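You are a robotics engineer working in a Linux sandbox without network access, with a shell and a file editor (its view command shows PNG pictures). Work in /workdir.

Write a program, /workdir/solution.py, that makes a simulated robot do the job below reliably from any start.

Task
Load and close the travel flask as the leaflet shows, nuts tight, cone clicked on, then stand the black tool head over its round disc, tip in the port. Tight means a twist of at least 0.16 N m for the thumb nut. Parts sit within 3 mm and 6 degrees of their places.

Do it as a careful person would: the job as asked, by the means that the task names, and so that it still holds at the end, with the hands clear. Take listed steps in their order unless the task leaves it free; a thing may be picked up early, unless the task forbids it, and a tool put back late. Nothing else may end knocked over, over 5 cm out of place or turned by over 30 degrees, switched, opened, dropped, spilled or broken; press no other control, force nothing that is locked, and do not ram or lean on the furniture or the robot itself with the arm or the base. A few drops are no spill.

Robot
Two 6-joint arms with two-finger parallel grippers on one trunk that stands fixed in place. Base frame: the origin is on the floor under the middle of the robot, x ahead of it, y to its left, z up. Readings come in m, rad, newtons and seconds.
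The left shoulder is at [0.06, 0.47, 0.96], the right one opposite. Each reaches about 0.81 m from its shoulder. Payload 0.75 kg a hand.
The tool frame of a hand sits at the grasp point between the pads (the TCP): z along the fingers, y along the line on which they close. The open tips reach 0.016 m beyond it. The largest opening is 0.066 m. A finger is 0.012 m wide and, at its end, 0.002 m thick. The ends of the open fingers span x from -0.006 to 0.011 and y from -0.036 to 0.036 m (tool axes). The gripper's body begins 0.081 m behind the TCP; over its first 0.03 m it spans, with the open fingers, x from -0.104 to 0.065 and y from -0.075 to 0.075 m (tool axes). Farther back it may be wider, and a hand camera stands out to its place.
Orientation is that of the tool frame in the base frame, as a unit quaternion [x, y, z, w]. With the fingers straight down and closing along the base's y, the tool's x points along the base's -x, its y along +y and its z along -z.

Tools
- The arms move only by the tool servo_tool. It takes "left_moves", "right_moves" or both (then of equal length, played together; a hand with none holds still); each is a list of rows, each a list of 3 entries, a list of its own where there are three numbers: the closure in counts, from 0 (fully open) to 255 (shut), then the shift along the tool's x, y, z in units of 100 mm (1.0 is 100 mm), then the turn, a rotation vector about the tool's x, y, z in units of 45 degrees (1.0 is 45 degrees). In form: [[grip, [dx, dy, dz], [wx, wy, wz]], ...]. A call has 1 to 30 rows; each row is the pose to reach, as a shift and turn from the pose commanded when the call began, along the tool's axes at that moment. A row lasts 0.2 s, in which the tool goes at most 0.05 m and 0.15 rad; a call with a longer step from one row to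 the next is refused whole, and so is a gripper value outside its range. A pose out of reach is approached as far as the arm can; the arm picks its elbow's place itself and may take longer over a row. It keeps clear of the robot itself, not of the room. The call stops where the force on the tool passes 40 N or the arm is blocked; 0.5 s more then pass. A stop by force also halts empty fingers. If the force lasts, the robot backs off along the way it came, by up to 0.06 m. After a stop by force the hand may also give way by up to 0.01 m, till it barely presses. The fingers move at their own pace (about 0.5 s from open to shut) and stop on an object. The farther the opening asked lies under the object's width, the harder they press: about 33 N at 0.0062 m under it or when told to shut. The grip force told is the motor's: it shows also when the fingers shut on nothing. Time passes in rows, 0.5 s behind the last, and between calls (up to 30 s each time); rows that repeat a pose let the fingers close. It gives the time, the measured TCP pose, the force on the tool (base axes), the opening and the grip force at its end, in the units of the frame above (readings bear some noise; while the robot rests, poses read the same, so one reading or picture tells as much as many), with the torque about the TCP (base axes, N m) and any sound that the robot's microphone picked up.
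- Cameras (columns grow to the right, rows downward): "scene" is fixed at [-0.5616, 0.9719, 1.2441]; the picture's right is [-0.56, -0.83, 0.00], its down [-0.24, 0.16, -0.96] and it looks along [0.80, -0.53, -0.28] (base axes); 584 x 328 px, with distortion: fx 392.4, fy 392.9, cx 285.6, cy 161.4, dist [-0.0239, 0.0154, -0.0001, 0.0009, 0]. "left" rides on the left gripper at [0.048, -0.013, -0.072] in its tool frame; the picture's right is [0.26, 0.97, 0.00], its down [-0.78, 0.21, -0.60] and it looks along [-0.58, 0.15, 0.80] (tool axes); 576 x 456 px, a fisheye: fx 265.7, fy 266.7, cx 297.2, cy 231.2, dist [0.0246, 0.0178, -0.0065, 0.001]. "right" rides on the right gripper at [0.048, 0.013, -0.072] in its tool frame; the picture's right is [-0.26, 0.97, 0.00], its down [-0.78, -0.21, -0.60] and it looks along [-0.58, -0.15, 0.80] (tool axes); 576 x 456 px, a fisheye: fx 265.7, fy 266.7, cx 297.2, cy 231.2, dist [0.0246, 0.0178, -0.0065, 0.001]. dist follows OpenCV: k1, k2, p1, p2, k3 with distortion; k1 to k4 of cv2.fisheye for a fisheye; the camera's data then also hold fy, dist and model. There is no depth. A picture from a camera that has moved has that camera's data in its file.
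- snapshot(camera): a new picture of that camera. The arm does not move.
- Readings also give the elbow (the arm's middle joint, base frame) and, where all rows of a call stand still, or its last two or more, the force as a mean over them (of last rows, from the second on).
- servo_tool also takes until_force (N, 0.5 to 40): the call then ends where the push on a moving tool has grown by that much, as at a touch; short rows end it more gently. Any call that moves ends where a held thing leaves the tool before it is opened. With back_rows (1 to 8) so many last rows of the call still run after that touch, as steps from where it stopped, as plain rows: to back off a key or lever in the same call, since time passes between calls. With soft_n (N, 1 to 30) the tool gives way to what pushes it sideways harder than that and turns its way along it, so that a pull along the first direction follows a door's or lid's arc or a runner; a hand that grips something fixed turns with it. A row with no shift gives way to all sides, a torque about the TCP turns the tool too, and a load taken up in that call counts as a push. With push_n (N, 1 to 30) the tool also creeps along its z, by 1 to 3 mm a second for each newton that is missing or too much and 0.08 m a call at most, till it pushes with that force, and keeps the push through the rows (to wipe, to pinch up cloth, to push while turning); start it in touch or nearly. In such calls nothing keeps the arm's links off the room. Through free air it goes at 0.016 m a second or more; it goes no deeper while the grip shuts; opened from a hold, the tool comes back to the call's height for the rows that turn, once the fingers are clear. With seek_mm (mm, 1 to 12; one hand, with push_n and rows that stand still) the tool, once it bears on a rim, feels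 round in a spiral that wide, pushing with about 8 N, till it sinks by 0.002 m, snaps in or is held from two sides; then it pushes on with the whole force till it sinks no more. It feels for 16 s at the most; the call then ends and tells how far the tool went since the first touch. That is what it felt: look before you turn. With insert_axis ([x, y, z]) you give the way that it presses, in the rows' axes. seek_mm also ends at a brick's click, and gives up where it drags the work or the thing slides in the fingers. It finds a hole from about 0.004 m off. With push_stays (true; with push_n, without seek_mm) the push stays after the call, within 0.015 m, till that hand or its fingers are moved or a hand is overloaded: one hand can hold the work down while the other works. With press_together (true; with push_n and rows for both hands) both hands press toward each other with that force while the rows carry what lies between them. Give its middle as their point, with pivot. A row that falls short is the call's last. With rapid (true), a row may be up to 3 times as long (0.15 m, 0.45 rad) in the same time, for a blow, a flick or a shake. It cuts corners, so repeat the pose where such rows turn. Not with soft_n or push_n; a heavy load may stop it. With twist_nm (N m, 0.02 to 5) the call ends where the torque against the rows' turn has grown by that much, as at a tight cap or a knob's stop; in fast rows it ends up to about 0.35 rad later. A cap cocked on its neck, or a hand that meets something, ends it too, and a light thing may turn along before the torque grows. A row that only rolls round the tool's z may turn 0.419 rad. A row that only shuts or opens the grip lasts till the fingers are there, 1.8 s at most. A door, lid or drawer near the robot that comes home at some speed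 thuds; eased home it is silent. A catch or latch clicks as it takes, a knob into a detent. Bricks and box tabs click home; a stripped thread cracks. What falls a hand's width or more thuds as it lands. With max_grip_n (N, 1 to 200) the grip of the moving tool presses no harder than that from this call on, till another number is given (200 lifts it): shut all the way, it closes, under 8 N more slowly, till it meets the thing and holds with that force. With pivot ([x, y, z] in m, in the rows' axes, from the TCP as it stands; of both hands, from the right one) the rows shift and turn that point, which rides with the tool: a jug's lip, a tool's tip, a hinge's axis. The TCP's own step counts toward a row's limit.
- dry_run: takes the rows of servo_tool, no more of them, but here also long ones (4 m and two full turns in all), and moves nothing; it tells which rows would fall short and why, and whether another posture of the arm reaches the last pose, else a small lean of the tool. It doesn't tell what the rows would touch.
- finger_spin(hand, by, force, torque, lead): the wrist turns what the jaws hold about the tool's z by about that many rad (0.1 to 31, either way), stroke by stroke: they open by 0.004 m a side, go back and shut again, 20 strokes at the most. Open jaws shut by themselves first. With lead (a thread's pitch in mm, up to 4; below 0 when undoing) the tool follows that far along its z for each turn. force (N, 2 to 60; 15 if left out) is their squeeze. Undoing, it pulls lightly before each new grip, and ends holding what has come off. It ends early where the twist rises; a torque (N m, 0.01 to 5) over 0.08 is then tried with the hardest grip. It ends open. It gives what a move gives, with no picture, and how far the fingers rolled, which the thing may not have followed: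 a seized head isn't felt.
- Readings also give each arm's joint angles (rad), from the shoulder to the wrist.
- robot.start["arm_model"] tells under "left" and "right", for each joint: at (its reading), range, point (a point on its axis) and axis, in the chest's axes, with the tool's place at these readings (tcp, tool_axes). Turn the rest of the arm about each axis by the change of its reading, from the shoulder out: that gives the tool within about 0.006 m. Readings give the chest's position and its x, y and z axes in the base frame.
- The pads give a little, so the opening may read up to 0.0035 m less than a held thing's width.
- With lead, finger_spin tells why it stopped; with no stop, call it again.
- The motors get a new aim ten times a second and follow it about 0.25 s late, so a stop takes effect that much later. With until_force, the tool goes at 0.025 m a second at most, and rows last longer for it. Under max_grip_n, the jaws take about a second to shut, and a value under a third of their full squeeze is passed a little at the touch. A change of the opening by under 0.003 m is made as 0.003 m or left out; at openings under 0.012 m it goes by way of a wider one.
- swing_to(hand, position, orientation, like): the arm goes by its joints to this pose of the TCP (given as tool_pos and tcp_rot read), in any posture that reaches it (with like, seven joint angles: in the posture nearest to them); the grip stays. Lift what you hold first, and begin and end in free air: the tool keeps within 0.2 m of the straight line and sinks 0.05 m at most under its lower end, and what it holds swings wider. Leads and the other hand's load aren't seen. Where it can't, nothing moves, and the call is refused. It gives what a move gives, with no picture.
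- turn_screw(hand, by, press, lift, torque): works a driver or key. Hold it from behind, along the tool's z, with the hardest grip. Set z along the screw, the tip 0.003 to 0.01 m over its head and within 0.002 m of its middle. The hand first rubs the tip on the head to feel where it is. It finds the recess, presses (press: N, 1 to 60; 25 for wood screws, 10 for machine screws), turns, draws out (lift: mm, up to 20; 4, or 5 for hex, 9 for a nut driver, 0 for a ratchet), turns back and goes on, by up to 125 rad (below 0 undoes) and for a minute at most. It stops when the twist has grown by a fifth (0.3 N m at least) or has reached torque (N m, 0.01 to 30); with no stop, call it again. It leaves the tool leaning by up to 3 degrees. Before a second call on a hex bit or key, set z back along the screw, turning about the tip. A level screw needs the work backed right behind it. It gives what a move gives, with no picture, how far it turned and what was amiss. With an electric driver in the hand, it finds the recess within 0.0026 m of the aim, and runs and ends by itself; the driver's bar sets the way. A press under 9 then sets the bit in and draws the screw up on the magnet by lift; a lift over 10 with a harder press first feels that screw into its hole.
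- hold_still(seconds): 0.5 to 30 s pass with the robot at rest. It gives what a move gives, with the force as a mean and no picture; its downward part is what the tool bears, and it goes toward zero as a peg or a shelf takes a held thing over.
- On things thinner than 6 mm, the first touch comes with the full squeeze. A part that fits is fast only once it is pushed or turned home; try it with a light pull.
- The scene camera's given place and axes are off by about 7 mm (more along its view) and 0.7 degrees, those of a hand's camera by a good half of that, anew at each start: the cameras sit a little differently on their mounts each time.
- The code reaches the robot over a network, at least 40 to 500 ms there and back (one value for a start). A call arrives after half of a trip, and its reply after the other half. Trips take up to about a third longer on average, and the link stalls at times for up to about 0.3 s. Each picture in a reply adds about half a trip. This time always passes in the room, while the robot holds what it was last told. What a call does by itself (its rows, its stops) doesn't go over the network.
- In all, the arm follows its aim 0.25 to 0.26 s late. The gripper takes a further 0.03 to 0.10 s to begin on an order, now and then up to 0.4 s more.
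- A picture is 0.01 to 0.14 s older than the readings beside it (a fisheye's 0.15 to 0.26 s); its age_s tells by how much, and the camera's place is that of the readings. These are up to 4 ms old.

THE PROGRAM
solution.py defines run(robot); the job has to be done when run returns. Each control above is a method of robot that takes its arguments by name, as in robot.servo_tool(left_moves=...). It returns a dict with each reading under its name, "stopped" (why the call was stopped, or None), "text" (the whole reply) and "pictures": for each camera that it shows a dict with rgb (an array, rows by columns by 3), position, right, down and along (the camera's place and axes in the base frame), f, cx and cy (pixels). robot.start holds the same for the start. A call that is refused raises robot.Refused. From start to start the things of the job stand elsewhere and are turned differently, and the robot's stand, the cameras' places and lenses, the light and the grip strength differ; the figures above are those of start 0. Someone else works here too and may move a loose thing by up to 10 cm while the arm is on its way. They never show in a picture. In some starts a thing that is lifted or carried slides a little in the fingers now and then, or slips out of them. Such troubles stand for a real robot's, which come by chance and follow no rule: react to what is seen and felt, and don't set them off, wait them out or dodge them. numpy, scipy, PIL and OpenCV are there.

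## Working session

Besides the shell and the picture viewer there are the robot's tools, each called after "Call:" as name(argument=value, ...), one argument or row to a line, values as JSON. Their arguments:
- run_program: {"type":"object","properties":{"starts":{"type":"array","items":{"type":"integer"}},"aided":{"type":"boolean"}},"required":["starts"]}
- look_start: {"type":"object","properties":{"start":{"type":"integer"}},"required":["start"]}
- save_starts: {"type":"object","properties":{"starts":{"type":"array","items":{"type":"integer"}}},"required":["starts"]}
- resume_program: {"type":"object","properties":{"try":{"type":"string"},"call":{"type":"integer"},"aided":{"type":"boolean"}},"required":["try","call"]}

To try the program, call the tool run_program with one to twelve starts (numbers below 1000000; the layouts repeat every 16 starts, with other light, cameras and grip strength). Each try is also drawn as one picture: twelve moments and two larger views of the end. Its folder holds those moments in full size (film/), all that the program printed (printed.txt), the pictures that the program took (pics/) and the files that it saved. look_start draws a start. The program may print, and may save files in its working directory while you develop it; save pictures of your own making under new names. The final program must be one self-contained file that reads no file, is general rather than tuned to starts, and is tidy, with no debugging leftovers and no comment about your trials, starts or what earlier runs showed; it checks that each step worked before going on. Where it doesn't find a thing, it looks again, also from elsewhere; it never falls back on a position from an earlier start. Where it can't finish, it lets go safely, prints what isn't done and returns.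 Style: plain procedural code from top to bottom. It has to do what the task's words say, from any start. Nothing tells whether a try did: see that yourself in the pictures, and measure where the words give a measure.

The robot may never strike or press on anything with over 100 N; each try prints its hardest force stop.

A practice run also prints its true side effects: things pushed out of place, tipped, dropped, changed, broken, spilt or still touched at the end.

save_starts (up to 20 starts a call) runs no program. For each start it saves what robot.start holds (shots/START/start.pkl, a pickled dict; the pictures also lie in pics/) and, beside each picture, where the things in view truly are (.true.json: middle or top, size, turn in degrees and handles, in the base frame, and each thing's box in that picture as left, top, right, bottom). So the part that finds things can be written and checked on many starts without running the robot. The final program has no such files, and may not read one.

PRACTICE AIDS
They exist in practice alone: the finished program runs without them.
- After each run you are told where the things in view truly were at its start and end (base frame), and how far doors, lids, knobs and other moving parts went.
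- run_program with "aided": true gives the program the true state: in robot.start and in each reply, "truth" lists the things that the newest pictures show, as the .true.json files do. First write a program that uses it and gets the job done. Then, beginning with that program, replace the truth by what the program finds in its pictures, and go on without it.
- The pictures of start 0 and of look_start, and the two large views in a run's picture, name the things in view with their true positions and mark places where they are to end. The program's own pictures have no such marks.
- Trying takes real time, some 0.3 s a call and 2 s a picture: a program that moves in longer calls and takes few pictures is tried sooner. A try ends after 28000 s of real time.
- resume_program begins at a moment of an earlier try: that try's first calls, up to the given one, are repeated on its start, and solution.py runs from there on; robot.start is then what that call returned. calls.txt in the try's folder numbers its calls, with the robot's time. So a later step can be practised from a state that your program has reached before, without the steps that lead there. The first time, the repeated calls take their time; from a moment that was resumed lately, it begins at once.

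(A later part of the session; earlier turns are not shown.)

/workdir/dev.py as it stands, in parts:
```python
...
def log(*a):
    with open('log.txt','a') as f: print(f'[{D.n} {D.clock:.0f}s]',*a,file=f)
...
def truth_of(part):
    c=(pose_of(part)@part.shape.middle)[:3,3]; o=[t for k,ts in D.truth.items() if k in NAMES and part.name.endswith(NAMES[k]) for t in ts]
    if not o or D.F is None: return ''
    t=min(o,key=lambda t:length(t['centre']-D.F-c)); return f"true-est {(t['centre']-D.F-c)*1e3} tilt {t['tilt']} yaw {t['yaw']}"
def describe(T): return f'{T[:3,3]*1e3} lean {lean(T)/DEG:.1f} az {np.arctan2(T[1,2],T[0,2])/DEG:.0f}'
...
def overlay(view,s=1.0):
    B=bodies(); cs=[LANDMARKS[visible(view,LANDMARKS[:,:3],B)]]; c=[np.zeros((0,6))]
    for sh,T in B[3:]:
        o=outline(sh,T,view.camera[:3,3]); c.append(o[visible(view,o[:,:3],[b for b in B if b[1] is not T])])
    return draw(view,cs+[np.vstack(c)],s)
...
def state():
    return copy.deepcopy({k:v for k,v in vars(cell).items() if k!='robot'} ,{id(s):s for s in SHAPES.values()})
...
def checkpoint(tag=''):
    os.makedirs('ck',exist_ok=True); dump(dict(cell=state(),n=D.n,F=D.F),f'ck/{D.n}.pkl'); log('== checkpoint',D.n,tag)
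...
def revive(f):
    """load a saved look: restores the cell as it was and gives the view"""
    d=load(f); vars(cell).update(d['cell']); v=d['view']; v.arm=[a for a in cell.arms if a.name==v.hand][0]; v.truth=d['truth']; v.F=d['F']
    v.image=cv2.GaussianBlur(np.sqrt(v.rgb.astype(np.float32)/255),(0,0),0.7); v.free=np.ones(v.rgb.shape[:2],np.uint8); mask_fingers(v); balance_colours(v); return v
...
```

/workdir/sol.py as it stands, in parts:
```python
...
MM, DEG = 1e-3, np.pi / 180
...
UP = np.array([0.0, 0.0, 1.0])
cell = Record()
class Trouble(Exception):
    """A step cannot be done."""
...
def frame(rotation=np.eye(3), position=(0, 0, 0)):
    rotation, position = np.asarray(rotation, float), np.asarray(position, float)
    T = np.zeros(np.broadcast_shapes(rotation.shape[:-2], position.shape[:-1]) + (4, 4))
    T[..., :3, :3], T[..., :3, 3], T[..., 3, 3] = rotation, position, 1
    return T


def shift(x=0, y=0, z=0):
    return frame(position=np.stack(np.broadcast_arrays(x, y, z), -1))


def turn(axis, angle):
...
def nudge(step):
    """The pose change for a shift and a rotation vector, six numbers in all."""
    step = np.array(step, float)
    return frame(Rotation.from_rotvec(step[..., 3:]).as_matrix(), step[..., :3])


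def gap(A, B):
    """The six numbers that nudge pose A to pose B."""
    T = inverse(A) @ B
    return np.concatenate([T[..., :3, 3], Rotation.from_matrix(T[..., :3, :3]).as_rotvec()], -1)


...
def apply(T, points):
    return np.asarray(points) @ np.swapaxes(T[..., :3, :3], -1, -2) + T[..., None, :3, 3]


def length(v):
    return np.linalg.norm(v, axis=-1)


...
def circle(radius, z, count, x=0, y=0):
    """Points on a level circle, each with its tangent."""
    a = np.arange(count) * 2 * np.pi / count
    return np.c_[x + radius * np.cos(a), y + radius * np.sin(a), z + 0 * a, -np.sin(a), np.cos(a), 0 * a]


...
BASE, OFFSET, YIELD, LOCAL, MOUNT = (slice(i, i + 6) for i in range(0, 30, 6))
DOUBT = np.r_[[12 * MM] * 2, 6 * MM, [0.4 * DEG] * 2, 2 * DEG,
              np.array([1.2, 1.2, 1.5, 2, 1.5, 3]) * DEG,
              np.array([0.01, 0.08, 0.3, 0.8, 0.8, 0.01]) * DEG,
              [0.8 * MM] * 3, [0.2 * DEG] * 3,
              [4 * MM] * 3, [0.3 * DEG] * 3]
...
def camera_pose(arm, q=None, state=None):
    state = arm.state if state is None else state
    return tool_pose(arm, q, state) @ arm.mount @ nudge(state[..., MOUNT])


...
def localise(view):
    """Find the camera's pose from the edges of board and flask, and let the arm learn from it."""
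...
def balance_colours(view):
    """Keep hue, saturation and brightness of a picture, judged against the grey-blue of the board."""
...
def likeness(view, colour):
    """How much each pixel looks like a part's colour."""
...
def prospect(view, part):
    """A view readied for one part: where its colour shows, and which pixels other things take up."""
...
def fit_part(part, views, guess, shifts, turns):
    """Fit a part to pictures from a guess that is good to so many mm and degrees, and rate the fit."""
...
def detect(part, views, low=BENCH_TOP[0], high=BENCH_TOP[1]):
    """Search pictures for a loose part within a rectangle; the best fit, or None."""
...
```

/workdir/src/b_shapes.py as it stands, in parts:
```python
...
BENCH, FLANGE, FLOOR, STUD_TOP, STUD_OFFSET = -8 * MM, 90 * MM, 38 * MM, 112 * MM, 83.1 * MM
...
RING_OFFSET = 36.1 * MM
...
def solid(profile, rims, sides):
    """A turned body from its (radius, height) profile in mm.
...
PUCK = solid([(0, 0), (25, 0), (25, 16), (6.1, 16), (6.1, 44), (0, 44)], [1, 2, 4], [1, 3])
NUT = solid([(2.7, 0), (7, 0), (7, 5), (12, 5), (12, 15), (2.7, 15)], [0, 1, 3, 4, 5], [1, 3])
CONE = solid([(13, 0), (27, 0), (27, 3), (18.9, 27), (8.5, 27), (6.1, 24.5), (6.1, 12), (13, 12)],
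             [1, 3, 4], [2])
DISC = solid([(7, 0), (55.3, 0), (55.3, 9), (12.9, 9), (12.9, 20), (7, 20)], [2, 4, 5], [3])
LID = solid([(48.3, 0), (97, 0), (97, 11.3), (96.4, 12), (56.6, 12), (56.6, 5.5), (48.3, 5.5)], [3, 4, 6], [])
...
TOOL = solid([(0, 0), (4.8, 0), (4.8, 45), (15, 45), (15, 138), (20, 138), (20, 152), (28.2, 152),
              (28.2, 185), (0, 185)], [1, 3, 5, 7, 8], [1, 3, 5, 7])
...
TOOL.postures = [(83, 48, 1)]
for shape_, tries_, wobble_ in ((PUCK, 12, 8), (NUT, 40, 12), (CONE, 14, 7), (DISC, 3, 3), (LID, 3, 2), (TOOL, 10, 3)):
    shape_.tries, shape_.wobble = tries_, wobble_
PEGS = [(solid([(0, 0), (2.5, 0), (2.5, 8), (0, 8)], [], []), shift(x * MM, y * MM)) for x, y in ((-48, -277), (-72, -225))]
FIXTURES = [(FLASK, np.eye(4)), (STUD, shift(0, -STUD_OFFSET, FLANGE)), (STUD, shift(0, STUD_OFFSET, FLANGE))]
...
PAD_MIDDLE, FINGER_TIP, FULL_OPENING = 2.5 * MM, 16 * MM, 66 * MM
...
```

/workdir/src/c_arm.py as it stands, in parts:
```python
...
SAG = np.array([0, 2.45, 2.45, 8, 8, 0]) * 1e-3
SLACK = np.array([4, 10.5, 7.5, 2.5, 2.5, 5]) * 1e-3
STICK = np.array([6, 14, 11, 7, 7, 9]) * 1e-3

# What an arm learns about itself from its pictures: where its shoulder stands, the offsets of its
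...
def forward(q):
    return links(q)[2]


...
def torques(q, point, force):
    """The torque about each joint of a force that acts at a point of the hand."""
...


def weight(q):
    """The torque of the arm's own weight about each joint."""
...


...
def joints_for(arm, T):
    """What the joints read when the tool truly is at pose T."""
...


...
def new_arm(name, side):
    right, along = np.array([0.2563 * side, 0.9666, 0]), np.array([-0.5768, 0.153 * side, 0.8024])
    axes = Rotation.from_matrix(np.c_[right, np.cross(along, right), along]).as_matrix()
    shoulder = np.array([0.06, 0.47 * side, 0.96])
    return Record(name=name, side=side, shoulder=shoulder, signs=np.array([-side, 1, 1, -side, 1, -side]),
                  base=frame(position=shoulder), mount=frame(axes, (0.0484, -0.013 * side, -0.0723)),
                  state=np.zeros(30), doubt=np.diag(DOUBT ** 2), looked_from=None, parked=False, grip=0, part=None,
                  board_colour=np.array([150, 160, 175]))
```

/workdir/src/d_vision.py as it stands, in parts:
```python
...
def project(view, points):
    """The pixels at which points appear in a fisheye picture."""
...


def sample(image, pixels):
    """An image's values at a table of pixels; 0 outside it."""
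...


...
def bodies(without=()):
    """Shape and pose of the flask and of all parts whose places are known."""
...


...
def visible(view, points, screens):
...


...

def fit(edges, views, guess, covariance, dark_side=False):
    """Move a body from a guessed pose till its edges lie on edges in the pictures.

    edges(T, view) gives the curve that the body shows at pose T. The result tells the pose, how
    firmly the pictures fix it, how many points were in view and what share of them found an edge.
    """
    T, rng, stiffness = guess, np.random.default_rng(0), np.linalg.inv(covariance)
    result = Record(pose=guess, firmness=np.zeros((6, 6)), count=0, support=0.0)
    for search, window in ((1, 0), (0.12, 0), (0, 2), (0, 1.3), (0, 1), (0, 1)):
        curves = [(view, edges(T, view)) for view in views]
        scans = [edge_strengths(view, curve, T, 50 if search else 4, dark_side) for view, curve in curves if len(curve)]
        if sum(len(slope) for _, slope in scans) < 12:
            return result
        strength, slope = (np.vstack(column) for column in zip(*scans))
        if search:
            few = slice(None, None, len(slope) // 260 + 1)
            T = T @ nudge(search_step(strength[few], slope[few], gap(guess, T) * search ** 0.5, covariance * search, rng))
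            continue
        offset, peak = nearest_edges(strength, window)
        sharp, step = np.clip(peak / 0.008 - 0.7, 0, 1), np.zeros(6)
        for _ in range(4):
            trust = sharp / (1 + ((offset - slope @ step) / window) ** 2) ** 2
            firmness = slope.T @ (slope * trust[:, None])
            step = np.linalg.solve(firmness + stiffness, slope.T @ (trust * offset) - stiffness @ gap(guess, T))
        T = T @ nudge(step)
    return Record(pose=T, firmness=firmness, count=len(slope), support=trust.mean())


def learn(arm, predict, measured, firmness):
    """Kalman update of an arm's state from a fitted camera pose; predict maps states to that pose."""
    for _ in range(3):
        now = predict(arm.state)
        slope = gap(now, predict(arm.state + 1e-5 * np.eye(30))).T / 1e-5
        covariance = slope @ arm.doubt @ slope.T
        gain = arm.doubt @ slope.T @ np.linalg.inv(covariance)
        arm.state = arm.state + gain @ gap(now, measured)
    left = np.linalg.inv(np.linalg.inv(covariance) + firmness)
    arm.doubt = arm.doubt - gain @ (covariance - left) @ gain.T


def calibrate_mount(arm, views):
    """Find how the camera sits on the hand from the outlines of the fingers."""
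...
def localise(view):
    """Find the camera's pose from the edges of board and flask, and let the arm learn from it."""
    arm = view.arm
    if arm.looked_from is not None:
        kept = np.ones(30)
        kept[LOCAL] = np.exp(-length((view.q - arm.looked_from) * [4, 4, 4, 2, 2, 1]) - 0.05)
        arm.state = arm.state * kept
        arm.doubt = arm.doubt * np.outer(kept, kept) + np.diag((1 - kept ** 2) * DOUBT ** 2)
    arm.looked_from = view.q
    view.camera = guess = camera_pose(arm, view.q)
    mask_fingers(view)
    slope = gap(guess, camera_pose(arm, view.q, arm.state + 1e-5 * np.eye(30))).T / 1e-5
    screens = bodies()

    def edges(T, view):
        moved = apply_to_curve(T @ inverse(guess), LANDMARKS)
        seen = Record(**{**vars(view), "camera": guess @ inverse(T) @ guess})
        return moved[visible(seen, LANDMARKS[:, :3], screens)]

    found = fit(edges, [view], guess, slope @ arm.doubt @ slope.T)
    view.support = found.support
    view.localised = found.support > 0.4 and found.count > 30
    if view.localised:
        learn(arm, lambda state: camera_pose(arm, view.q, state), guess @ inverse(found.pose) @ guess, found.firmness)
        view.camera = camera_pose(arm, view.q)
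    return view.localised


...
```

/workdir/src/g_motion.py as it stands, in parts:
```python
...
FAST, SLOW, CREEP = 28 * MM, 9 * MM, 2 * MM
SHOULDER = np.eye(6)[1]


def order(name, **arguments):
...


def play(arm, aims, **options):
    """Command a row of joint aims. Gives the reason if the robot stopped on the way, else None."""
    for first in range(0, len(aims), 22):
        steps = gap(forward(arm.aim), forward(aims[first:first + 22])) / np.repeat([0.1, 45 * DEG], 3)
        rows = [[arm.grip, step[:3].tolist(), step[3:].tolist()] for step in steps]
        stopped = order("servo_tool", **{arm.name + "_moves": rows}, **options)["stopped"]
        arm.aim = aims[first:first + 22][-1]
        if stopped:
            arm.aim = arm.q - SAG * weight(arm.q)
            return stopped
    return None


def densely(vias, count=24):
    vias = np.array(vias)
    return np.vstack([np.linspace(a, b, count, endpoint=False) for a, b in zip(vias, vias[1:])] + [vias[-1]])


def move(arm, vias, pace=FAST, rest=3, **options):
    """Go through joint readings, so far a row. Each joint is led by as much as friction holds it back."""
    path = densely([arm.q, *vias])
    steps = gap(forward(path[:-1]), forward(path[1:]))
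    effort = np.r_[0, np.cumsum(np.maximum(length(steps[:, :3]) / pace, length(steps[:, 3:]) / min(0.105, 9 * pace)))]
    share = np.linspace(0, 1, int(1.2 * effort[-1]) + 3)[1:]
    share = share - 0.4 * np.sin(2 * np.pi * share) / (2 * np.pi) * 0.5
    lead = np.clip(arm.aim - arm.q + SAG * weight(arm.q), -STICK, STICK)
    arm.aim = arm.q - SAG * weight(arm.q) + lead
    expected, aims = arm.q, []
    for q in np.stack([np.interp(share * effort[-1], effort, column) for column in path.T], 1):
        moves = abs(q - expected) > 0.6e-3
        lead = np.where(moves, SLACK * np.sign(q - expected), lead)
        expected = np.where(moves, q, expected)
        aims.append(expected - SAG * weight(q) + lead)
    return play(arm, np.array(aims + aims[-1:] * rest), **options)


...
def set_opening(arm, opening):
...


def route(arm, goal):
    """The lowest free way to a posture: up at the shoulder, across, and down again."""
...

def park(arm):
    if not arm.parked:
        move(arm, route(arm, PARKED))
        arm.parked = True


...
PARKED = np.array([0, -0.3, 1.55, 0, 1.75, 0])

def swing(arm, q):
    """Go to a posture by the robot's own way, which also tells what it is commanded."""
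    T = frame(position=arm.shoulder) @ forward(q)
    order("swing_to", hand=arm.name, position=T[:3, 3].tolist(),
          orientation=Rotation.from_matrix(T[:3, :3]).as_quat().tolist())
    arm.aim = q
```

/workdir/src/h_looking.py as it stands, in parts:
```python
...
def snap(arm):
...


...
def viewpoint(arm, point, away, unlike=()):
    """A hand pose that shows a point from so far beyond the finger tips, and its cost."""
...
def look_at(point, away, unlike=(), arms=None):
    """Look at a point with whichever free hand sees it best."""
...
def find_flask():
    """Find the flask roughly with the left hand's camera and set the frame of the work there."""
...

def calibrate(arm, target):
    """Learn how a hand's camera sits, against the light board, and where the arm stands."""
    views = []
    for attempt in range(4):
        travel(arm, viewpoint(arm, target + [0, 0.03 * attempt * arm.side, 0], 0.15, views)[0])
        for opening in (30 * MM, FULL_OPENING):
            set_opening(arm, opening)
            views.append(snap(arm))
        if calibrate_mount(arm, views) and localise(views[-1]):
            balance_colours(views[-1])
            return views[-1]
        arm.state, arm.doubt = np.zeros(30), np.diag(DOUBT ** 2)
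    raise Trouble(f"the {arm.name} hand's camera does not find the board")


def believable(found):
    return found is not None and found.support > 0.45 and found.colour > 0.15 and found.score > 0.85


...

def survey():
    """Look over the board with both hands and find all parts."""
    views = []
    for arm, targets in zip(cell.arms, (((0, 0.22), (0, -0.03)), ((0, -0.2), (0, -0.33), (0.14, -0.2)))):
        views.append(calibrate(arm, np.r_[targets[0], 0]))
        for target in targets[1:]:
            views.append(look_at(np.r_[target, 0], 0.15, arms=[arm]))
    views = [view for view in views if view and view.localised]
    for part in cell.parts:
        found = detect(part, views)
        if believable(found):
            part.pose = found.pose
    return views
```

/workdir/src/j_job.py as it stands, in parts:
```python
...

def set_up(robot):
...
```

View /workdir/runs/007_start1/survey.jpg

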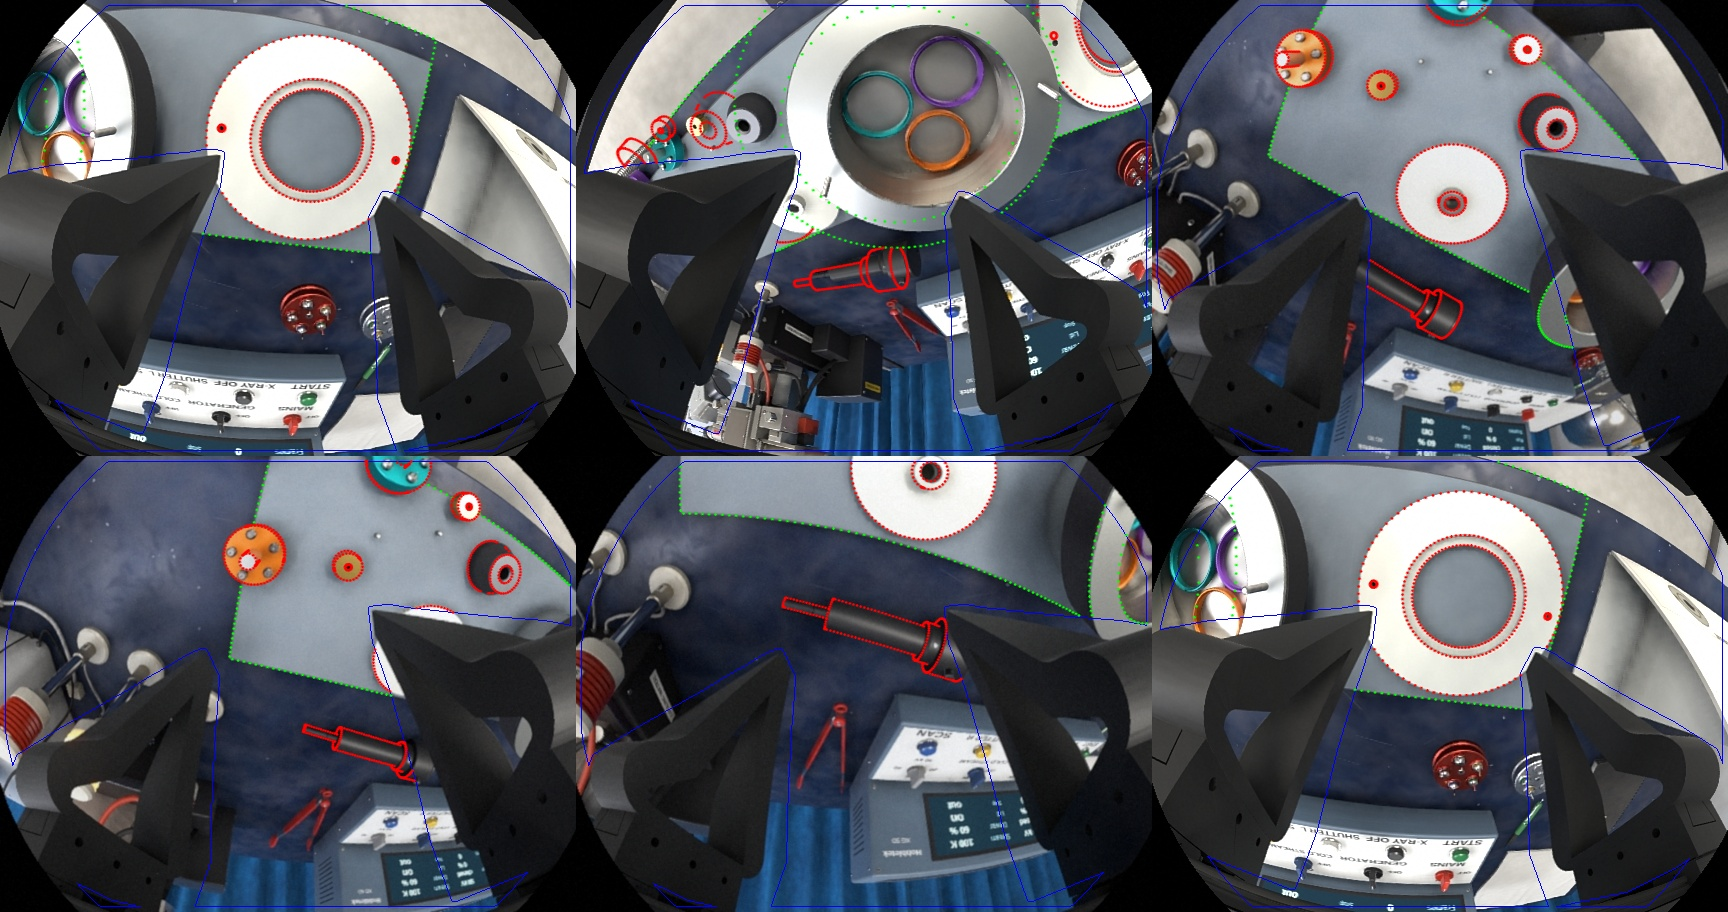

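```bash
cd /workdir; export OMP_NUM_THREADS=1; cat > t8.py <<'E'
from dev import *
import sol,glob
# first localisation robustness: re-run from perturbed priors
rng=np.random.default_rng(1)
for f in sorted(glob.glob('runs/007_start*/lk/*.pkl')):
    v=revive(f); arm=v.arm
    for p in cell.parts: p.pose=None
    m=arm.state[MOUNT].copy(); out=[]
    for k in range(8):
        arm.state=np.zeros(30); arm.state[MOUNT]=m; arm.doubt=np.diag(DOUBT**2); arm.doubt[MOUNT,MOUNT]*=.01; arm.looked_from=None
        if k: arm.state[:12]=rng.standard_normal(12)*DOUBT[:12]*.5
        g=camera_pose(arm,v.q); localise(v); out.append((v.support,v.camera[:3,3]*1e3,length(gap(g,v.camera)[:3])*1e3,length(gap(g,v.camera)[3:])/DEG))
    b=max(out,key=lambda o:o[0])
    print(f[5:],arm.name,' '.join(f'{o[0]:.2f}/{length(o[1]-b[1]):.0f}' for o in out),f'| prior off {out[0][2]:.0f}mm {out[0][3]:.1f}deg')
E
python3 t8.py
```

```text
007_start0/lk/0008.pkl left 0.92/0 0.92/0 0.92/0 0.92/0 0.92/0 0.92/0 0.92/0 0.92/0 | prior off 11mm 0.6deg
007_start0/lk/0011.pkl left 0.73/0 0.73/0 0.72/0 0.29/27 0.31/26 0.73/0 0.73/0 0.73/0 | prior off 8mm 0.7deg
007_start0/lk/0020.pkl right 0.81/0 0.82/0 0.56/36 0.81/0 0.81/0 0.81/0 0.81/0 0.59/38 | prior off 11mm 2.9deg
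007_start0/lk/0023.pkl right 0.86/0 0.86/0 0.86/0 0.77/38 0.86/0 0.85/0 0.86/0 0.86/0 | prior off 11mm 3.5deg
007_start0/lk/0027.pkl right 0.81/0 0.81/0 0.67/5 0.72/2 0.81/0 0.81/0 0.53/40 0.55/37 | prior off 12mm 3.2deg
007_start1/lk/0008.pkl left 0.70/34 0.59/43 0.87/0 0.29/50 0.71/34 0.88/0 0.69/34 0.71/34 | prior off 27mm 5.2deg
007_start1/lk/0011.pkl left 0.74/0 0.42/53 0.37/31 0.74/0 0.32/41 0.74/0 0.23/21 0.74/0 | prior off 24mm 5.3deg
007_start1/lk/0020.pkl right 0.82/1 0.82/0 0.82/1 0.82/0 0.82/1 0.82/0 0.82/1 0.83/0 | prior off 35mm 3.4deg
007_start1/lk/0023.pkl right 0.83/4 0.80/33 0.82/6 0.85/0 0.79/33 0.81/8 0.85/1 0.82/6 | prior off 44mm 4.0deg
007_start1/lk/0026.pkl right 0.77/28 0.80/9 0.84/0 0.76/30 0.25/40 0.47/77 0.80/31 0.43/83 | prior off 21mm 3.7deg
```

```bash
cd /workdir; python3 - <<'E'
import re
def sub(f,a,b,n=1):
    s=open(f).read(); assert a in s,(f,a); open(f,'w').write(s.replace(a,b,n))
f='src/d_vision.py'
sub(f,'''def fit(edges, views, guess, covariance, dark_side=False):''','''def fit(edges, views, guess, covariance, dark_side=False, seed=0):''')
sub(f,'''    firmly the pictures fix it, how many points were in view and what share of them found an edge.
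    """
    T, rng, stiffness = guess, np.random.default_rng(0), np.linalg.inv(covariance)
''','''    firmly the pictures fix it, how many points were in view and what share of them found an edge.
    With a seed the search begins at a random pose round the guess.
    """
    rng, stiffness = np.random.default_rng(seed), np.linalg.inv(covariance)
    T = guess @ nudge(rng.multivariate_normal(np.zeros(6), covariance) * 0.8 * (seed > 0))
''')
sub(f,'''    found = fit(edges, [view], guess, slope @ arm.doubt @ slope.T)
    view.support = found.support
''','''    covariance = slope @ arm.doubt @ slope.T
    found = fit(edges, [view], guess, covariance)
    unsure = covariance[:3, :3].trace() > (5 * MM) ** 2
    for seed in range(1, 16 if unsure else 5 if found.support < 0.55 else 1):
        found = max(found, fit(edges, [view], guess, covariance, seed=seed), key=lambda each: each.support)
    view.support = found.support
''')
f='src/c_arm.py'
sub(f,'''looked_from=None, parked=False, grip=0, part=None,
''','''looked_from=None, parked=False, grip=0, part=None,
                  aim=None, aim_known=False,
''')
f='src/g_motion.py'
s=open(f).read()
a=s.index('def play('); b=s.index('def densely')
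s=s[:a]+'''def sag(arm, q):
    """How far the joints give way under the weight of the arm and of what it holds."""
    if not arm.part:
        return SAG * weight(q)
    middle = (forward(q) @ arm.part.in_hand @ arm.part.shape.middle)[:3, 3]
    return SAG * (weight(q) + torques(q, middle, -arm.part.shape.weight * UP))


def lose_aim(arm):
    """The robot has changed the commanded pose by itself, so it can only be guessed."""
    arm.aim, arm.aim_known = arm.q - sag(arm, arm.q), False


def play(arm, aims, **options):
    """Command a row of joint aims. Gives the reason if the robot stopped on the way, else None."""
    for first in range(0, len(aims), 22):
        steps = gap(forward(arm.aim), forward(aims[first:first + 22])) / np.repeat([0.1, 45 * DEG], 3)
        rows = [[arm.grip, step[:3].tolist(), step[3:].tolist()] for step in steps]
        stopped = order("servo_tool", **{arm.name + "_moves": rows}, **options)["stopped"]
        arm.aim = aims[first:first + 22][-1]
        if stopped or "push_n" in options:
            lose_aim(arm)
        if stopped:
            return stopped
    return None


'''+s[b:]
s=s.replace('''    lead = np.clip(arm.aim - arm.q + SAG * weight(arm.q), -STICK, STICK)
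    arm.aim = arm.q - SAG * weight(arm.q) + lead
''','''    lead = np.clip(arm.aim - arm.q + sag(arm, arm.q), -SLACK, SLACK)
''').replace("aims.append(expected - SAG * weight(q) + lead)","aims.append(expected - sag(arm, q) + lead)")
a=s.index('def park(')
s=s[:a]+'''def swing(arm, q):
    """Go to a posture by the robot's own way, after which the commanded pose is known."""
    aim = q - sag(arm, q)
    T = frame(position=arm.shoulder) @ forward(aim)
    stopped = order("swing_to", hand=arm.name, position=T[:3, 3].tolist(),
                    orientation=Rotation.from_matrix(T[:3, :3]).as_quat().tolist(),
                    like=np.insert(aim * arm.signs, 2, 0).tolist())["stopped"]
    arm.aim, arm.aim_known = aim, not stopped


def go(arm, q):
    """Take an arm to a posture through free air."""
    if not arm.aim_known:
        swing(arm, arm.q)
    return move(arm, route(arm, q))


def park(arm):
    if not arm.parked:
        go(arm, PARKED)
        arm.parked = True


def travel(arm, T):
    """Take a hand to a pose through free air, with the other one out of the way."""
    for other in cell.arms:
        if other is not arm:
            park(other)
    arm.parked = False
    return go(arm, joints_for(arm, T))
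'''
s=s.replace("SHOULDER = np.eye(6)[1]\n","SHOULDER = np.eye(6)[1]\nPARKED = np.array([0, -0.3, 1.55, 0, 1.75, 0])\n")
open(f,'w').write(s)
sub('src/c_arm.py',"STICK = np.array([6, 14, 11, 7, 7, 9]) * 1e-3\n","")
sub('src/j_job.py',"        arm.aim = arm.q - SAG * weight(arm.q)\n","        lose_aim(arm)\n")
sub('src/b_shapes.py','''for shape_, tries_, wobble_ in ((PUCK, 12, 8), (NUT, 40, 12), (CONE, 14, 7), (DISC, 3, 3), (LID, 3, 2), (TOOL, 10, 3)):
    shape_.tries, shape_.wobble = tries_, wobble_
''','''for shape_, tries_, wobble_, weight_ in ((PUCK, 12, 8, .6), (NUT, 40, 12, .2), (CONE, 14, 7, .3), (DISC, 3, 3, .6), (LID, 3, 2, 1.5), (TOOL, 10, 3, 2)):
    shape_.tries, shape_.wobble, shape_.weight = tries_, wobble_, weight_
RING = solid([(25.7, 0), (29.1, 0), (29.1, 6), (25.7, 6)], [2, 3], [])
''')
f='src/h_looking.py'
s=open(f).read()
a=s.index('def calibrate(');b=s.index('def believable')
s=s[:a]+'''def calibrate(arm):
    """Learn how a hand's camera sits, against the light board, and then where the arm stands."""
    views = []
    for attempt in range(4):
        travel(arm, viewpoint(arm, (0, (0.22 + 0.03 * attempt) * arm.side, 0), 0.16, views)[0])
        for opening in (30 * MM, FULL_OPENING):
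            set_opening(arm, opening)
            views.append(snap(arm))
        if calibrate_mount(arm, views):
            flask = look_at((-0.03, (0.06 + 0.03 * attempt) * arm.side, 0.05), 0.16, arms=[arm])
            if flask and flask.support > 0.55 and localise(views[-1]):
                balance_colours(views[-1])
                return [flask, views[-1]]
        arm.state, arm.doubt, arm.looked_from = np.zeros(30), np.diag(DOUBT ** 2), None
    raise Trouble(f"the {arm.name} hand's camera does not find the board")


'''+s[b:]
a=s.index('def survey(')
s=s[:a]+'''def find_ring(view, colour):
    """The pose of the flask's ring of a colour; None if the picture does not show it."""
    seats = turn(Z, np.arange(180) * 2 * DEG) @ shift(RING_OFFSET, 0, FLOOR)
    points = apply(seats, circle(27.4 * MM, 6 * MM, 40)[:, :3])
    seen = visible(view, points.reshape(-1, 3), bodies()).reshape(points.shape[:2])
    match = (sample(likeness(view, colour), project(view, points)) * seen).sum(1) / (seen.sum(1) + 5)
    if match.max() < 0.35:
        return None
    ring = Record(shape=RING, colour=colour, pose=None)
    return fit_part(ring, [prospect(view, ring)], seats[match.argmax()], (1, 1, 0.1), 0.1).pose


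def survey():
    """Look over the board with both hands and find all parts."""
    left, right = cell.arms
    views = calibrate(left)
    for part in cell.parts:
        if part.shape is PUCK:
            part.seat = find_ring(views[0], part.colour)
    views += calibrate(right)
    for point in ((0.15, -0.19, 0), (0.05, -0.36, 0), (-0.1, -0.38, 0), (-0.11, -0.24, 0)):
        views.append(look_at(point, 0.15, arms=[right]))
    views = [view for view in views if view and view.localised]
    for part in cell.parts:
        found = detect(part, views)
        if believable(found):
            part.pose = found.pose
    return views
'''
open(f,'w').write(s)
E
cat > exp.py <<'E'
from dev import *
def run(robot):
    set_up(robot); find_flask(); views=survey()
    log('supports',[round(v.support,2) for v in views])
    for p in cell.parts: log(p.name,*( (describe(p.pose),truth_of(p)) if p.pose is not None else ('MISSING',)))
    log('rings',[p.seat[:3,3]*1e3 if p.seat is not None else None for p in cell.parts if p.shape is PUCK])
    cv2.imwrite('survey.jpg',np.vstack([np.hstack([overlay(v,.75) for v in (views*2)[k:k+4]]) for k in(0,4)]))
    checkpoint()
E
python3 build.py
```

```text
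(no output)
```

Call:
run_program(
  starts=[0,1,2,3],
  aided=true,
)

```text
start 0: the program ran to its end; ended at 63 s after 38 calls; force stops 0; side effects: none; picture: runs/008_start0/film.png
truly, at the start (base frame, m): orange mini puck middle [0.44, -0.128, 0.83], turned -180.0 degrees; purple mini puck middle [0.51, -0.209, 0.828], turned 44.0 degrees; teal mini puck middle [0.337, -0.16, 0.83], turned -90.0 degrees; small ring lid middle [0.415, 0.405, 0.814], turned -90.0 degrees; small round disc middle [0.46, -0.005, 0.818], turned -90.0 degrees; tool head middle [0.605, -0.004, 0.825], turned 147.0 degrees; thumb nut middle [0.292, -0.094, 0.812], turned 88.0 degrees; thumb nut middle [0.498, -0.115, 0.815], turned -50.0 degrees; port cone middle [0.347, 0.025, 0.821], turned -90.0 degrees; travel flask middle [0.415, 0.18, 0.864], turned -90.0 degrees; flask board middle [0.415, 0.155, 0.808], turned -90.0 degrees; yellow cable tag middle [0.381, -0.548, 0.825], turned to 0.0 degrees (shut -70.0, open 70.0); small spot lamp middle [0.598, -0.515, 0.943], turned -90.0 degrees
truly, at the end (base frame, m): orange mini puck middle [0.44, -0.128, 0.83], turned -180.0 degrees; purple mini puck middle [0.51, -0.209, 0.828], turned 44.0 degrees; teal mini puck middle [0.337, -0.16, 0.83], turned -90.0 degrees; small ring lid middle [0.415, 0.405, 0.814], turned -90.0 degrees; small round disc middle [0.46, -0.005, 0.818], turned -90.0 degrees; tool head middle [0.605, -0.004, 0.825], turned 147.0 degrees; thumb nut middle [0.292, -0.094, 0.812], turned 88.0 degrees; thumb nut middle [0.498, -0.115, 0.815], turned -50.0 degrees; port cone middle [0.347, 0.025, 0.821], turned -90.0 degrees; travel flask middle [0.415, 0.18, 0.864], turned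 -90.0 degrees; flask board middle [0.415, 0.155, 0.808], turned -90.0 degrees; left shutter lamp middle [0.602, -0.223, 0.885], turned -90.0 degrees; x-ray lamp middle [0.564, -0.3, 0.885], turned -90.0 degrees; right shutter lamp middle [0.549, -0.376, 0.885], turned -90.0 degrees; flask leaflet middle [0.434, 0.759, 0.933], turned -91.0 degrees; white sample pin middle [0.59, 0.434, 0.831], turned -90.0 degrees
truly, parts that move: yellow cable tag turns from -70 (shut) to 70 (open) degrees: 0 at the start, 0 to 0 on the way, 0 at the end; scan button slides from 0 (shut) to 3 (open) mm: -0 at the start, -0 to -0 on the way, -0 at the end; right shutter button slides from 0 (shut) to 3 (open) mm: -0 at the start, -0 to -0 on the way, -0 at the end
calls 38 clock 62.7 cpu 14

start 1: the program ran to its end; ended at 60 s after 37 calls; force stops 0; side effects: none; picture: runs/008_start1/film.png
truly, at the start (base frame, m): orange mini puck middle [0.411, -0.291, 0.83], turned 126.0 degrees; purple mini puck middle [0.299, -0.312, 0.827], turned -100.0 degrees; teal mini puck middle [0.298, -0.202, 0.829], turned 102.0 degrees; small ring lid middle [0.415, 0.305, 0.814], turned -90.0 degrees; small round disc middle [0.46, -0.105, 0.818], turned -90.0 degrees; tool head middle [0.605, -0.104, 0.825], turned 147.0 degrees; thumb nut middle [0.31, -0.133, 0.815], turned 150.0 degrees; thumb nut middle [0.4, -0.214, 0.815], turned 115.0 degrees; port cone middle [0.347, -0.075, 0.821], turned -90.0 degrees; travel flask middle [0.415, 0.08, 0.864], turned -90.0 degrees; flask board middle [0.415, 0.055, 0.808], turned -90.0 degrees; x-ray lamp middle [0.564, -0.4, 0.885], turned -90.0 degrees; left shutter lamp middle [0.602, -0.323, 0.885], turned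 -90.0 degrees; right shutter lamp middle [0.549, -0.476, 0.885], turned -90.0 degrees; left mirror knob middle [0.69, -0.337, 1.039], turned to 0.0 degrees (shut -150.0, open 150.0)
truly, at the end (base frame, m): orange mini puck middle [0.411, -0.291, 0.83], turned 126.0 degrees; purple mini puck middle [0.299, -0.312, 0.827], turned -100.0 degrees; teal mini puck middle [0.298, -0.202, 0.829], turned 102.0 degrees; small ring lid middle [0.415, 0.305, 0.814], turned -90.0 degrees; small round disc middle [0.46, -0.105, 0.818], turned -90.0 degrees; tool head middle [0.605, -0.104, 0.825], turned 147.0 degrees; thumb nut middle [0.31, -0.133, 0.815], turned 150.0 degrees; thumb nut middle [0.4, -0.214, 0.815], turned 115.0 degrees; port cone middle [0.347, -0.075, 0.821], turned -90.0 degrees; travel flask middle [0.415, 0.08, 0.864], turned -90.0 degrees; flask board middle [0.415, 0.055, 0.808], turned -90.0 degrees; left shutter lamp middle [0.602, -0.323, 0.885], turned -90.0 degrees; flask leaflet middle [0.425, 0.663, 0.933], turned -91.0 degrees; x-ray lamp middle [0.564, -0.4, 0.885], turned -90.0 degrees; right shutter lamp middle [0.549, -0.476, 0.885], turned -90.0 degrees; yellow sample pin middle [0.598, 0.357, 0.831], turned -90.0 degrees
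truly, parts that move: left mirror knob turns from -150 (shut) to 150 (open) degrees: 0 at the start, 0 to 0 on the way, 0 at the end; cream cable tag turns from -70 (shut) to 70 (open) degrees: -0 at the start, -0 to -0 on the way, -0 at the end; yellow cable tag turns from -70 (shut) to 70 (open) degrees: 0 at the start, 0 to 0 on the way, 0 at the end; x-ray off button slides from 0 (shut) to 3 (open) mm: -0 at the start, -0 to -0 on the way, -0 at the end; x-ray start button slides from 0 (shut) to 3 (open) mm: -0 at the start, -0 to -0 on the way, -0 at the end; right mirror knob turns from -150 (shut) to 150 (open) degrees: 40 at the start, 40 to 40 on the way, 40 at the end; scan button slides from 0 (shut) to 3 (open) mm: -0 at the start, -0 to -0 on the way, -0 at the end; right shutter button slides from 0 (shut) to 3 (open) mm: -0 at the start, -0 to -0 on the way, -0 at the end
calls 37 clock 59.5 cpu 13

start 2: the program ran to its end; ended at 63 s after 37 calls; force stops 0; side effects: none; picture: runs/008_start2/film.png
truly, at the start (base frame, m): orange mini puck middle [0.515, -0.26, 0.83], turned -90.0 degrees; purple mini puck middle [0.582, -0.218, 0.83], turned 81.0 degrees; teal mini puck middle [0.406, -0.282, 0.83], turned 167.0 degrees; small ring lid middle [0.515, 0.305, 0.814], turned -90.0 degrees; small round disc middle [0.56, -0.105, 0.818], turned -90.0 degrees; tool head middle [0.705, -0.104, 0.825], turned 147.0 degrees; thumb nut middle [0.413, -0.157, 0.815], turned -52.0 degrees; thumb nut middle [0.467, -0.197, 0.815], turned -90.0 degrees; port cone middle [0.447, -0.075, 0.821], turned -90.0 degrees; travel flask middle [0.515, 0.08, 0.864], turned -90.0 degrees; flask board middle [0.515, 0.055, 0.808],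 turned -90.0 degrees; x-ray lamp middle [0.663, -0.4, 0.885], turned -90.0 degrees; right shutter lamp middle [0.649, -0.476, 0.885], turned -90.0 degrees; left shutter lamp middle [0.702, -0.323, 0.885], turned -90.0 degrees; left mirror knob middle [0.79, -0.338, 1.039], turned to 0.0 degrees (shut -150.0, open 150.0)
truly, at the end (base frame, m): orange mini puck middle [0.515, -0.26, 0.83], turned -90.0 degrees; purple mini puck middle [0.582, -0.218, 0.83], turned 81.0 degrees; teal mini puck middle [0.406, -0.282, 0.83], turned 167.0 degrees; small ring lid middle [0.515, 0.305, 0.814], turned -90.0 degrees; small round disc middle [0.56, -0.105, 0.818], turned -90.0 degrees; tool head middle [0.705, -0.104, 0.825], turned 147.0 degrees; thumb nut middle [0.413, -0.157, 0.815], turned -52.0 degrees; thumb nut middle [0.467, -0.197, 0.815], turned -90.0 degrees; port cone middle [0.447, -0.075, 0.821], turned -90.0 degrees; travel flask middle [0.515, 0.08, 0.864], turned -90.0 degrees; flask board middle [0.515, 0.055, 0.808], turned -90.0 degrees; left shutter lamp middle [0.702, -0.323, 0.885], turned -90.0 degrees; x-ray lamp middle [0.663, -0.4, 0.885], turned -90.0 degrees; flask leaflet middle [0.532, 0.642, 0.933], turned -94.0 degrees; right shutter lamp middle [0.649, -0.476, 0.885], turned -90.0 degrees
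truly, parts that move: left mirror knob turns from -150 (shut) to 150 (open) degrees: 0 at the start, 0 to 0 on the way, 0 at the end; x-ray off button slides from 0 (shut) to 3 (open) mm: -0 at the start, -0 to -0 on the way, -0 at the end; x-ray start button slides from 0 (shut) to 3 (open) mm: -0 at the start, -0 to -0 on the way, -0 at the end; right shutter button slides from 0 (shut) to 3 (open) mm: -0 at the start, -0 to -0 on the way, -0 at the end; scan button slides from 0 (shut) to 3 (open) mm: -0 at the start, -0 to -0 on the way, -0 at the end; voltage dial turns from 0 (shut) to 270 (open) degrees: 270 at the start, 270 to 270 on the way, 270 at the end
calls 37 clock 62.7 cpu 13

start 3: the program ran to its end; ended at 62 s after 38 calls; force stops 0; side effects: none; picture: runs/008_start3/film.png
truly, at the start (base frame, m): orange mini puck middle [0.415, -0.16, 0.83], turned -90.0 degrees; purple mini puck middle [0.537, -0.18, 0.828], turned -33.0 degrees; teal mini puck middle [0.337, -0.16, 0.83], turned -90.0 degrees; small ring lid middle [0.415, 0.405, 0.814], turned -90.0 degrees; small round disc middle [0.46, -0.005, 0.818], turned -90.0 degrees; tool head middle [0.605, -0.004, 0.825], turned 147.0 degrees; thumb nut middle [0.295, -0.057, 0.81], turned -112.0 degrees; thumb nut middle [0.412, -0.105, 0.815], turned 0.0 degrees; port cone middle [0.313, 0.034, 0.821], turned -95.0 degrees; travel flask middle [0.415, 0.18, 0.864], turned -90.0 degrees; flask board middle [0.415, 0.155, 0.808], turned -90.0 degrees; x-ray lamp middle [0.564, -0.3, 0.885], turned -90.0 degrees; left shutter lamp middle [0.602, -0.223, 0.885], turned -90.0 degrees; right shutter lamp middle [0.549, -0.376, 0.885], turned -90.0 degrees; left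 mirror knob middle [0.69, -0.237, 1.039], turned to 0.0 degrees (shut -150.0, open 150.0)
truly, at the end (base frame, m): orange mini puck middle [0.415, -0.16, 0.83], turned -90.0 degrees; purple mini puck middle [0.537, -0.18, 0.828], turned -33.0 degrees; teal mini puck middle [0.337, -0.16, 0.83], turned -90.0 degrees; small ring lid middle [0.415, 0.405, 0.814], turned -90.0 degrees; small round disc middle [0.46, -0.005, 0.818], turned -90.0 degrees; tool head middle [0.605, -0.004, 0.825], turned 147.0 degrees; thumb nut middle [0.295, -0.057, 0.81], turned -112.0 degrees; thumb nut middle [0.412, -0.105, 0.815], turned 0.0 degrees; port cone middle [0.313, 0.034, 0.821], turned -95.0 degrees; travel flask middle [0.415, 0.18, 0.864], turned -90.0 degrees; flask board middle [0.415, 0.155, 0.808], turned -90.0 degrees; left shutter lamp middle [0.602, -0.223, 0.885], turned -90.0 degrees; x-ray lamp middle [0.564, -0.3, 0.885], turned -90.0 degrees; flask leaflet middle [0.392, 0.744, 0.933], turned -90.0 degrees; right shutter lamp middle [0.549, -0.376, 0.885], turned -90.0 degrees; white sample pin middle [0.59, 0.434, 0.831], turned -90.0 degrees
truly, parts that move: left mirror knob turns from -150 (shut) to 150 (open) degrees: 0 at the start, 0 to 0 on the way, 0 at the end; cream cable tag turns from -70 (shut) to 70 (open) degrees: -0 at the start, -0 to -0 on the way, -0 at the end; yellow cable tag turns from -70 (shut) to 70 (open) degrees: 0 at the start, 0 to 0 on the way, 0 at the end; right mirror knob turns from -150 (shut) to 150 (open) degrees: 40 at the start, 40 to 40 on the way, 40 at the end; scan button slides from 0 (shut) to 3 (open) mm: -0 at the start, -0 to -0 on the way, -0 at the end; right shutter button slides from 0 (shut) to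 3 (open) mm: -0 at the start, -0 to -0 on the way, -0 at the end; voltage dial turns from 0 (shut) to 270 (open) degrees: 270 at the start, 270 to 270 on the way, 270 at the end
calls 38 clock 61.8 cpu 14
```

```bash
cd /workdir; cat runs/008_start*/log.txt | cut -d']' -f2- | cut -c1-150
```

```text
 supports [np.float64(0.81), np.float64(0.9), np.float64(0.78), np.float64(0.8), np.float64(0.73), np.float64(0.84), np.float64(0.89), np.float64(0.84
 lid [ -0.2 225.3   0.1] lean 0.2 az -141 true-est [ 0.2 -0.3 -0.1] tilt 0 yaw -90.0
 disc [  45.5 -183.8   -0.6] lean 0.3 az -68 true-est [-0.5 -1.1  0.6] tilt 0 yaw -90.0
 teal puck [ -78.5 -339.8    2. ] lean 0.7 az -25 true-est [ 0.3 -0.1 -2. ] tilt 0 yaw -90.0
 purple puck [  95.6 -382.5    0.2] lean 17.5 az -90 true-est [-0.6  0.1 -1.2] tilt 18 yaw 44.0
 orange puck [  25.3 -307.7    0.9] lean 0.5 az 144 true-est [-0.1 -0.4 -0.9] tilt 0 yaw -180.0
 tool head [ 187.5 -273.5   -0.9] lean 82.5 az 88 true-est [-0.2 -2.2  5.8] tilt 83 yaw 147.0
 cone [ -68.3 -152.9    1.1] lean 0.5 az -11 true-est [ 0.2 -2.1 -1.6] tilt 0 yaw -90.0
 first nut [  83.2 -294.8    0.9] lean 0.5 az 176 true-est [-0.2 -0.2 -1.4] tilt 0 yaw -50.0
 second nut [-117.3 -272.6    2.7] lean 83.3 az 178 true-est [ 1.7 -1.7  0.4] tilt 90 yaw 88.0
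 rings [array([-18.1, -31.7,  38. ]), array([-17.6,  31. ,  38. ]), array([36.3, -0.1, 38. ])]
 == checkpoint 38 
 supports [np.float64(0.81), np.float64(0.87), np.float64(0.78), np.float64(0.85), np.float64(0.81), np.float64(0.63), np.float64(0.68), np.float64(0.
 lid [ -0.2 225.5   0.2] lean 0.2 az -99 true-est [ 0.2 -0.5 -0.2] tilt 0 yaw -90.0
 disc [  45.  -184.5    0. ] lean 0.4 az 143 true-est [ 0.1 -0.6 -0. ] tilt 0 yaw -90.0
 teal puck [-110.1 -281.1    0.8] lean 20.3 az -178 true-est [ 0.7 -0.7 -0.5] tilt 21 yaw 102.0
 purple puck [-115.2 -387.    -1.3] lean 14.8 az -112 true-est [ 1.3  0.3 -1. ] tilt 15 yaw -100.0
 orange puck [  -4.3 -371.4    1.2] lean 0.8 az 147 true-est [ 0.6  0.3 -1.2] tilt 0 yaw 126.0
 tool head [ 187.1 -275.8    0.2] lean 82.2 az 89 true-est [0.8 0.2 4.3] tilt 83 yaw 147.0
 cone [ -68.2 -154.1    1.8] lean 0.6 az -73 true-est [ 0.2 -0.7 -2.3] tilt 0 yaw -90.0
 first nut [ -15.5 -294.3    2. ] lean 2.7 az 95 true-est [ 0.5 -0.  -2.5] tilt 0 yaw 115.0
 second nut [-105.8 -211.9    0.1] lean 0.3 az 155 true-est [ 0.8 -1.1 -0.6] tilt 0 yaw 150.0
 rings [array([-18.3, -31.6,  38. ]), array([-18.1,  31.3,  38. ]), array([36.2, -0.6, 38. ])]
 == checkpoint 37 
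 supports [np.float64(0.76), np.float64(0.9), np.float64(0.75), np.float64(0.87), np.float64(0.84), np.float64(0.79), np.float64(0.77), np.float64(0.7
 lid [ -0.1 225.2   0.3] lean 0.2 az -68 true-est [ 0.1 -0.2 -0.3] tilt 0 yaw -90.0
 disc [  45.1 -183.8   -0. ] lean 0.3 az -148 true-est [-0.1 -1.1  0. ] tilt 0 yaw -90.0
 teal puck [-109.6 -360.5    0.7] lean 0.6 az -157 true-est [ 0.8 -1.4 -0.7] tilt 0 yaw 167.0
 purple puck [  67.4 -297.7    1.6] lean 1.3 az -173 true-est [ 0.1 -0.3 -1.6] tilt 0 yaw 81.0
 orange puck [  -0.7 -339.4    1.6] lean 0.3 az -6 true-est [ 0.5 -0.5 -1.6] tilt 0 yaw -90.0
 tool head [ 188.8 -274.4   -1.1] lean 82.2 az 89 true-est [-0.9 -1.2  5.6] tilt 83 yaw 147.0
 cone [ -68.5 -153.4    1.5] lean 0.4 az 56 true-est [ 0.4 -1.6 -2. ] tilt 0 yaw -90.0
 first nut [ -48.6 -276.3    2.3] lean 1.3 az -163 true-est [ 0.7 -0.7 -2.8] tilt 0 yaw -90.0
 second nut [-102.5 -233.3    1.4] lean 8.9 az -97 true-est [ 0.7 -2.5 -1.9] tilt 0 yaw -52.0
 rings [array([-18.3, -31.6,  38. ]), array([-18.3,  29.9,  38. ]), array([36.1,  0. , 38. ])]
 == checkpoint 37 
 supports [np.float64(0.77), np.float64(0.93), np.float64(0.83), np.float64(0.83), np.float64(0.75), np.float64(0.82), np.float64(0.95), np.float64(0.
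 lid [ -0.2 225.5   0.1] lean 0.1 az -120 true-est [ 0.2 -0.5 -0.1] tilt 0 yaw -90.0
 disc [  44.8 -185.2    1. ] lean 0.4 az -120 true-est [ 0.3  0.3 -1. ] tilt 0 yaw -90.0
 teal puck [ -78.8 -340.8    1.1] lean 0.0 az 164 true-est [ 0.8  0.8 -1.1] tilt 0 yaw -90.0
 purple puck [ 115.4 -360.8   -0.5] lean 14.8 az 1 true-est [ 1.   0.7 -0.7] tilt 16 yaw -33.0
 orange puck [  -0.3 -341.1    1.2] lean 1.2 az 92 true-est [ 0.3  0.7 -1.2] tilt 0 yaw -90.0
 tool head [ 190.  -274.    -3.3] lean 81.3 az 89 true-est [-1.2 -1.5  6.3] tilt 83 yaw 147.0
 cone MISSING
 first nut [-114.  -237.9   -2.3] lean 43.7 az 169 true-est [-0.9 -0.1 -1.1] tilt 46 yaw -112.0
 second nut [  -2.8 -285.2    0.1] lean 3.0 az -173 true-est [ 0.1  0.2 -0.6] tilt 0 yaw 0.0
 rings [array([-18. , -31.5,  38. ]), array([-18. ,  31.2,  38. ]), array([36.3, -0.1, 38. ])]
 == checkpoint 38 
```

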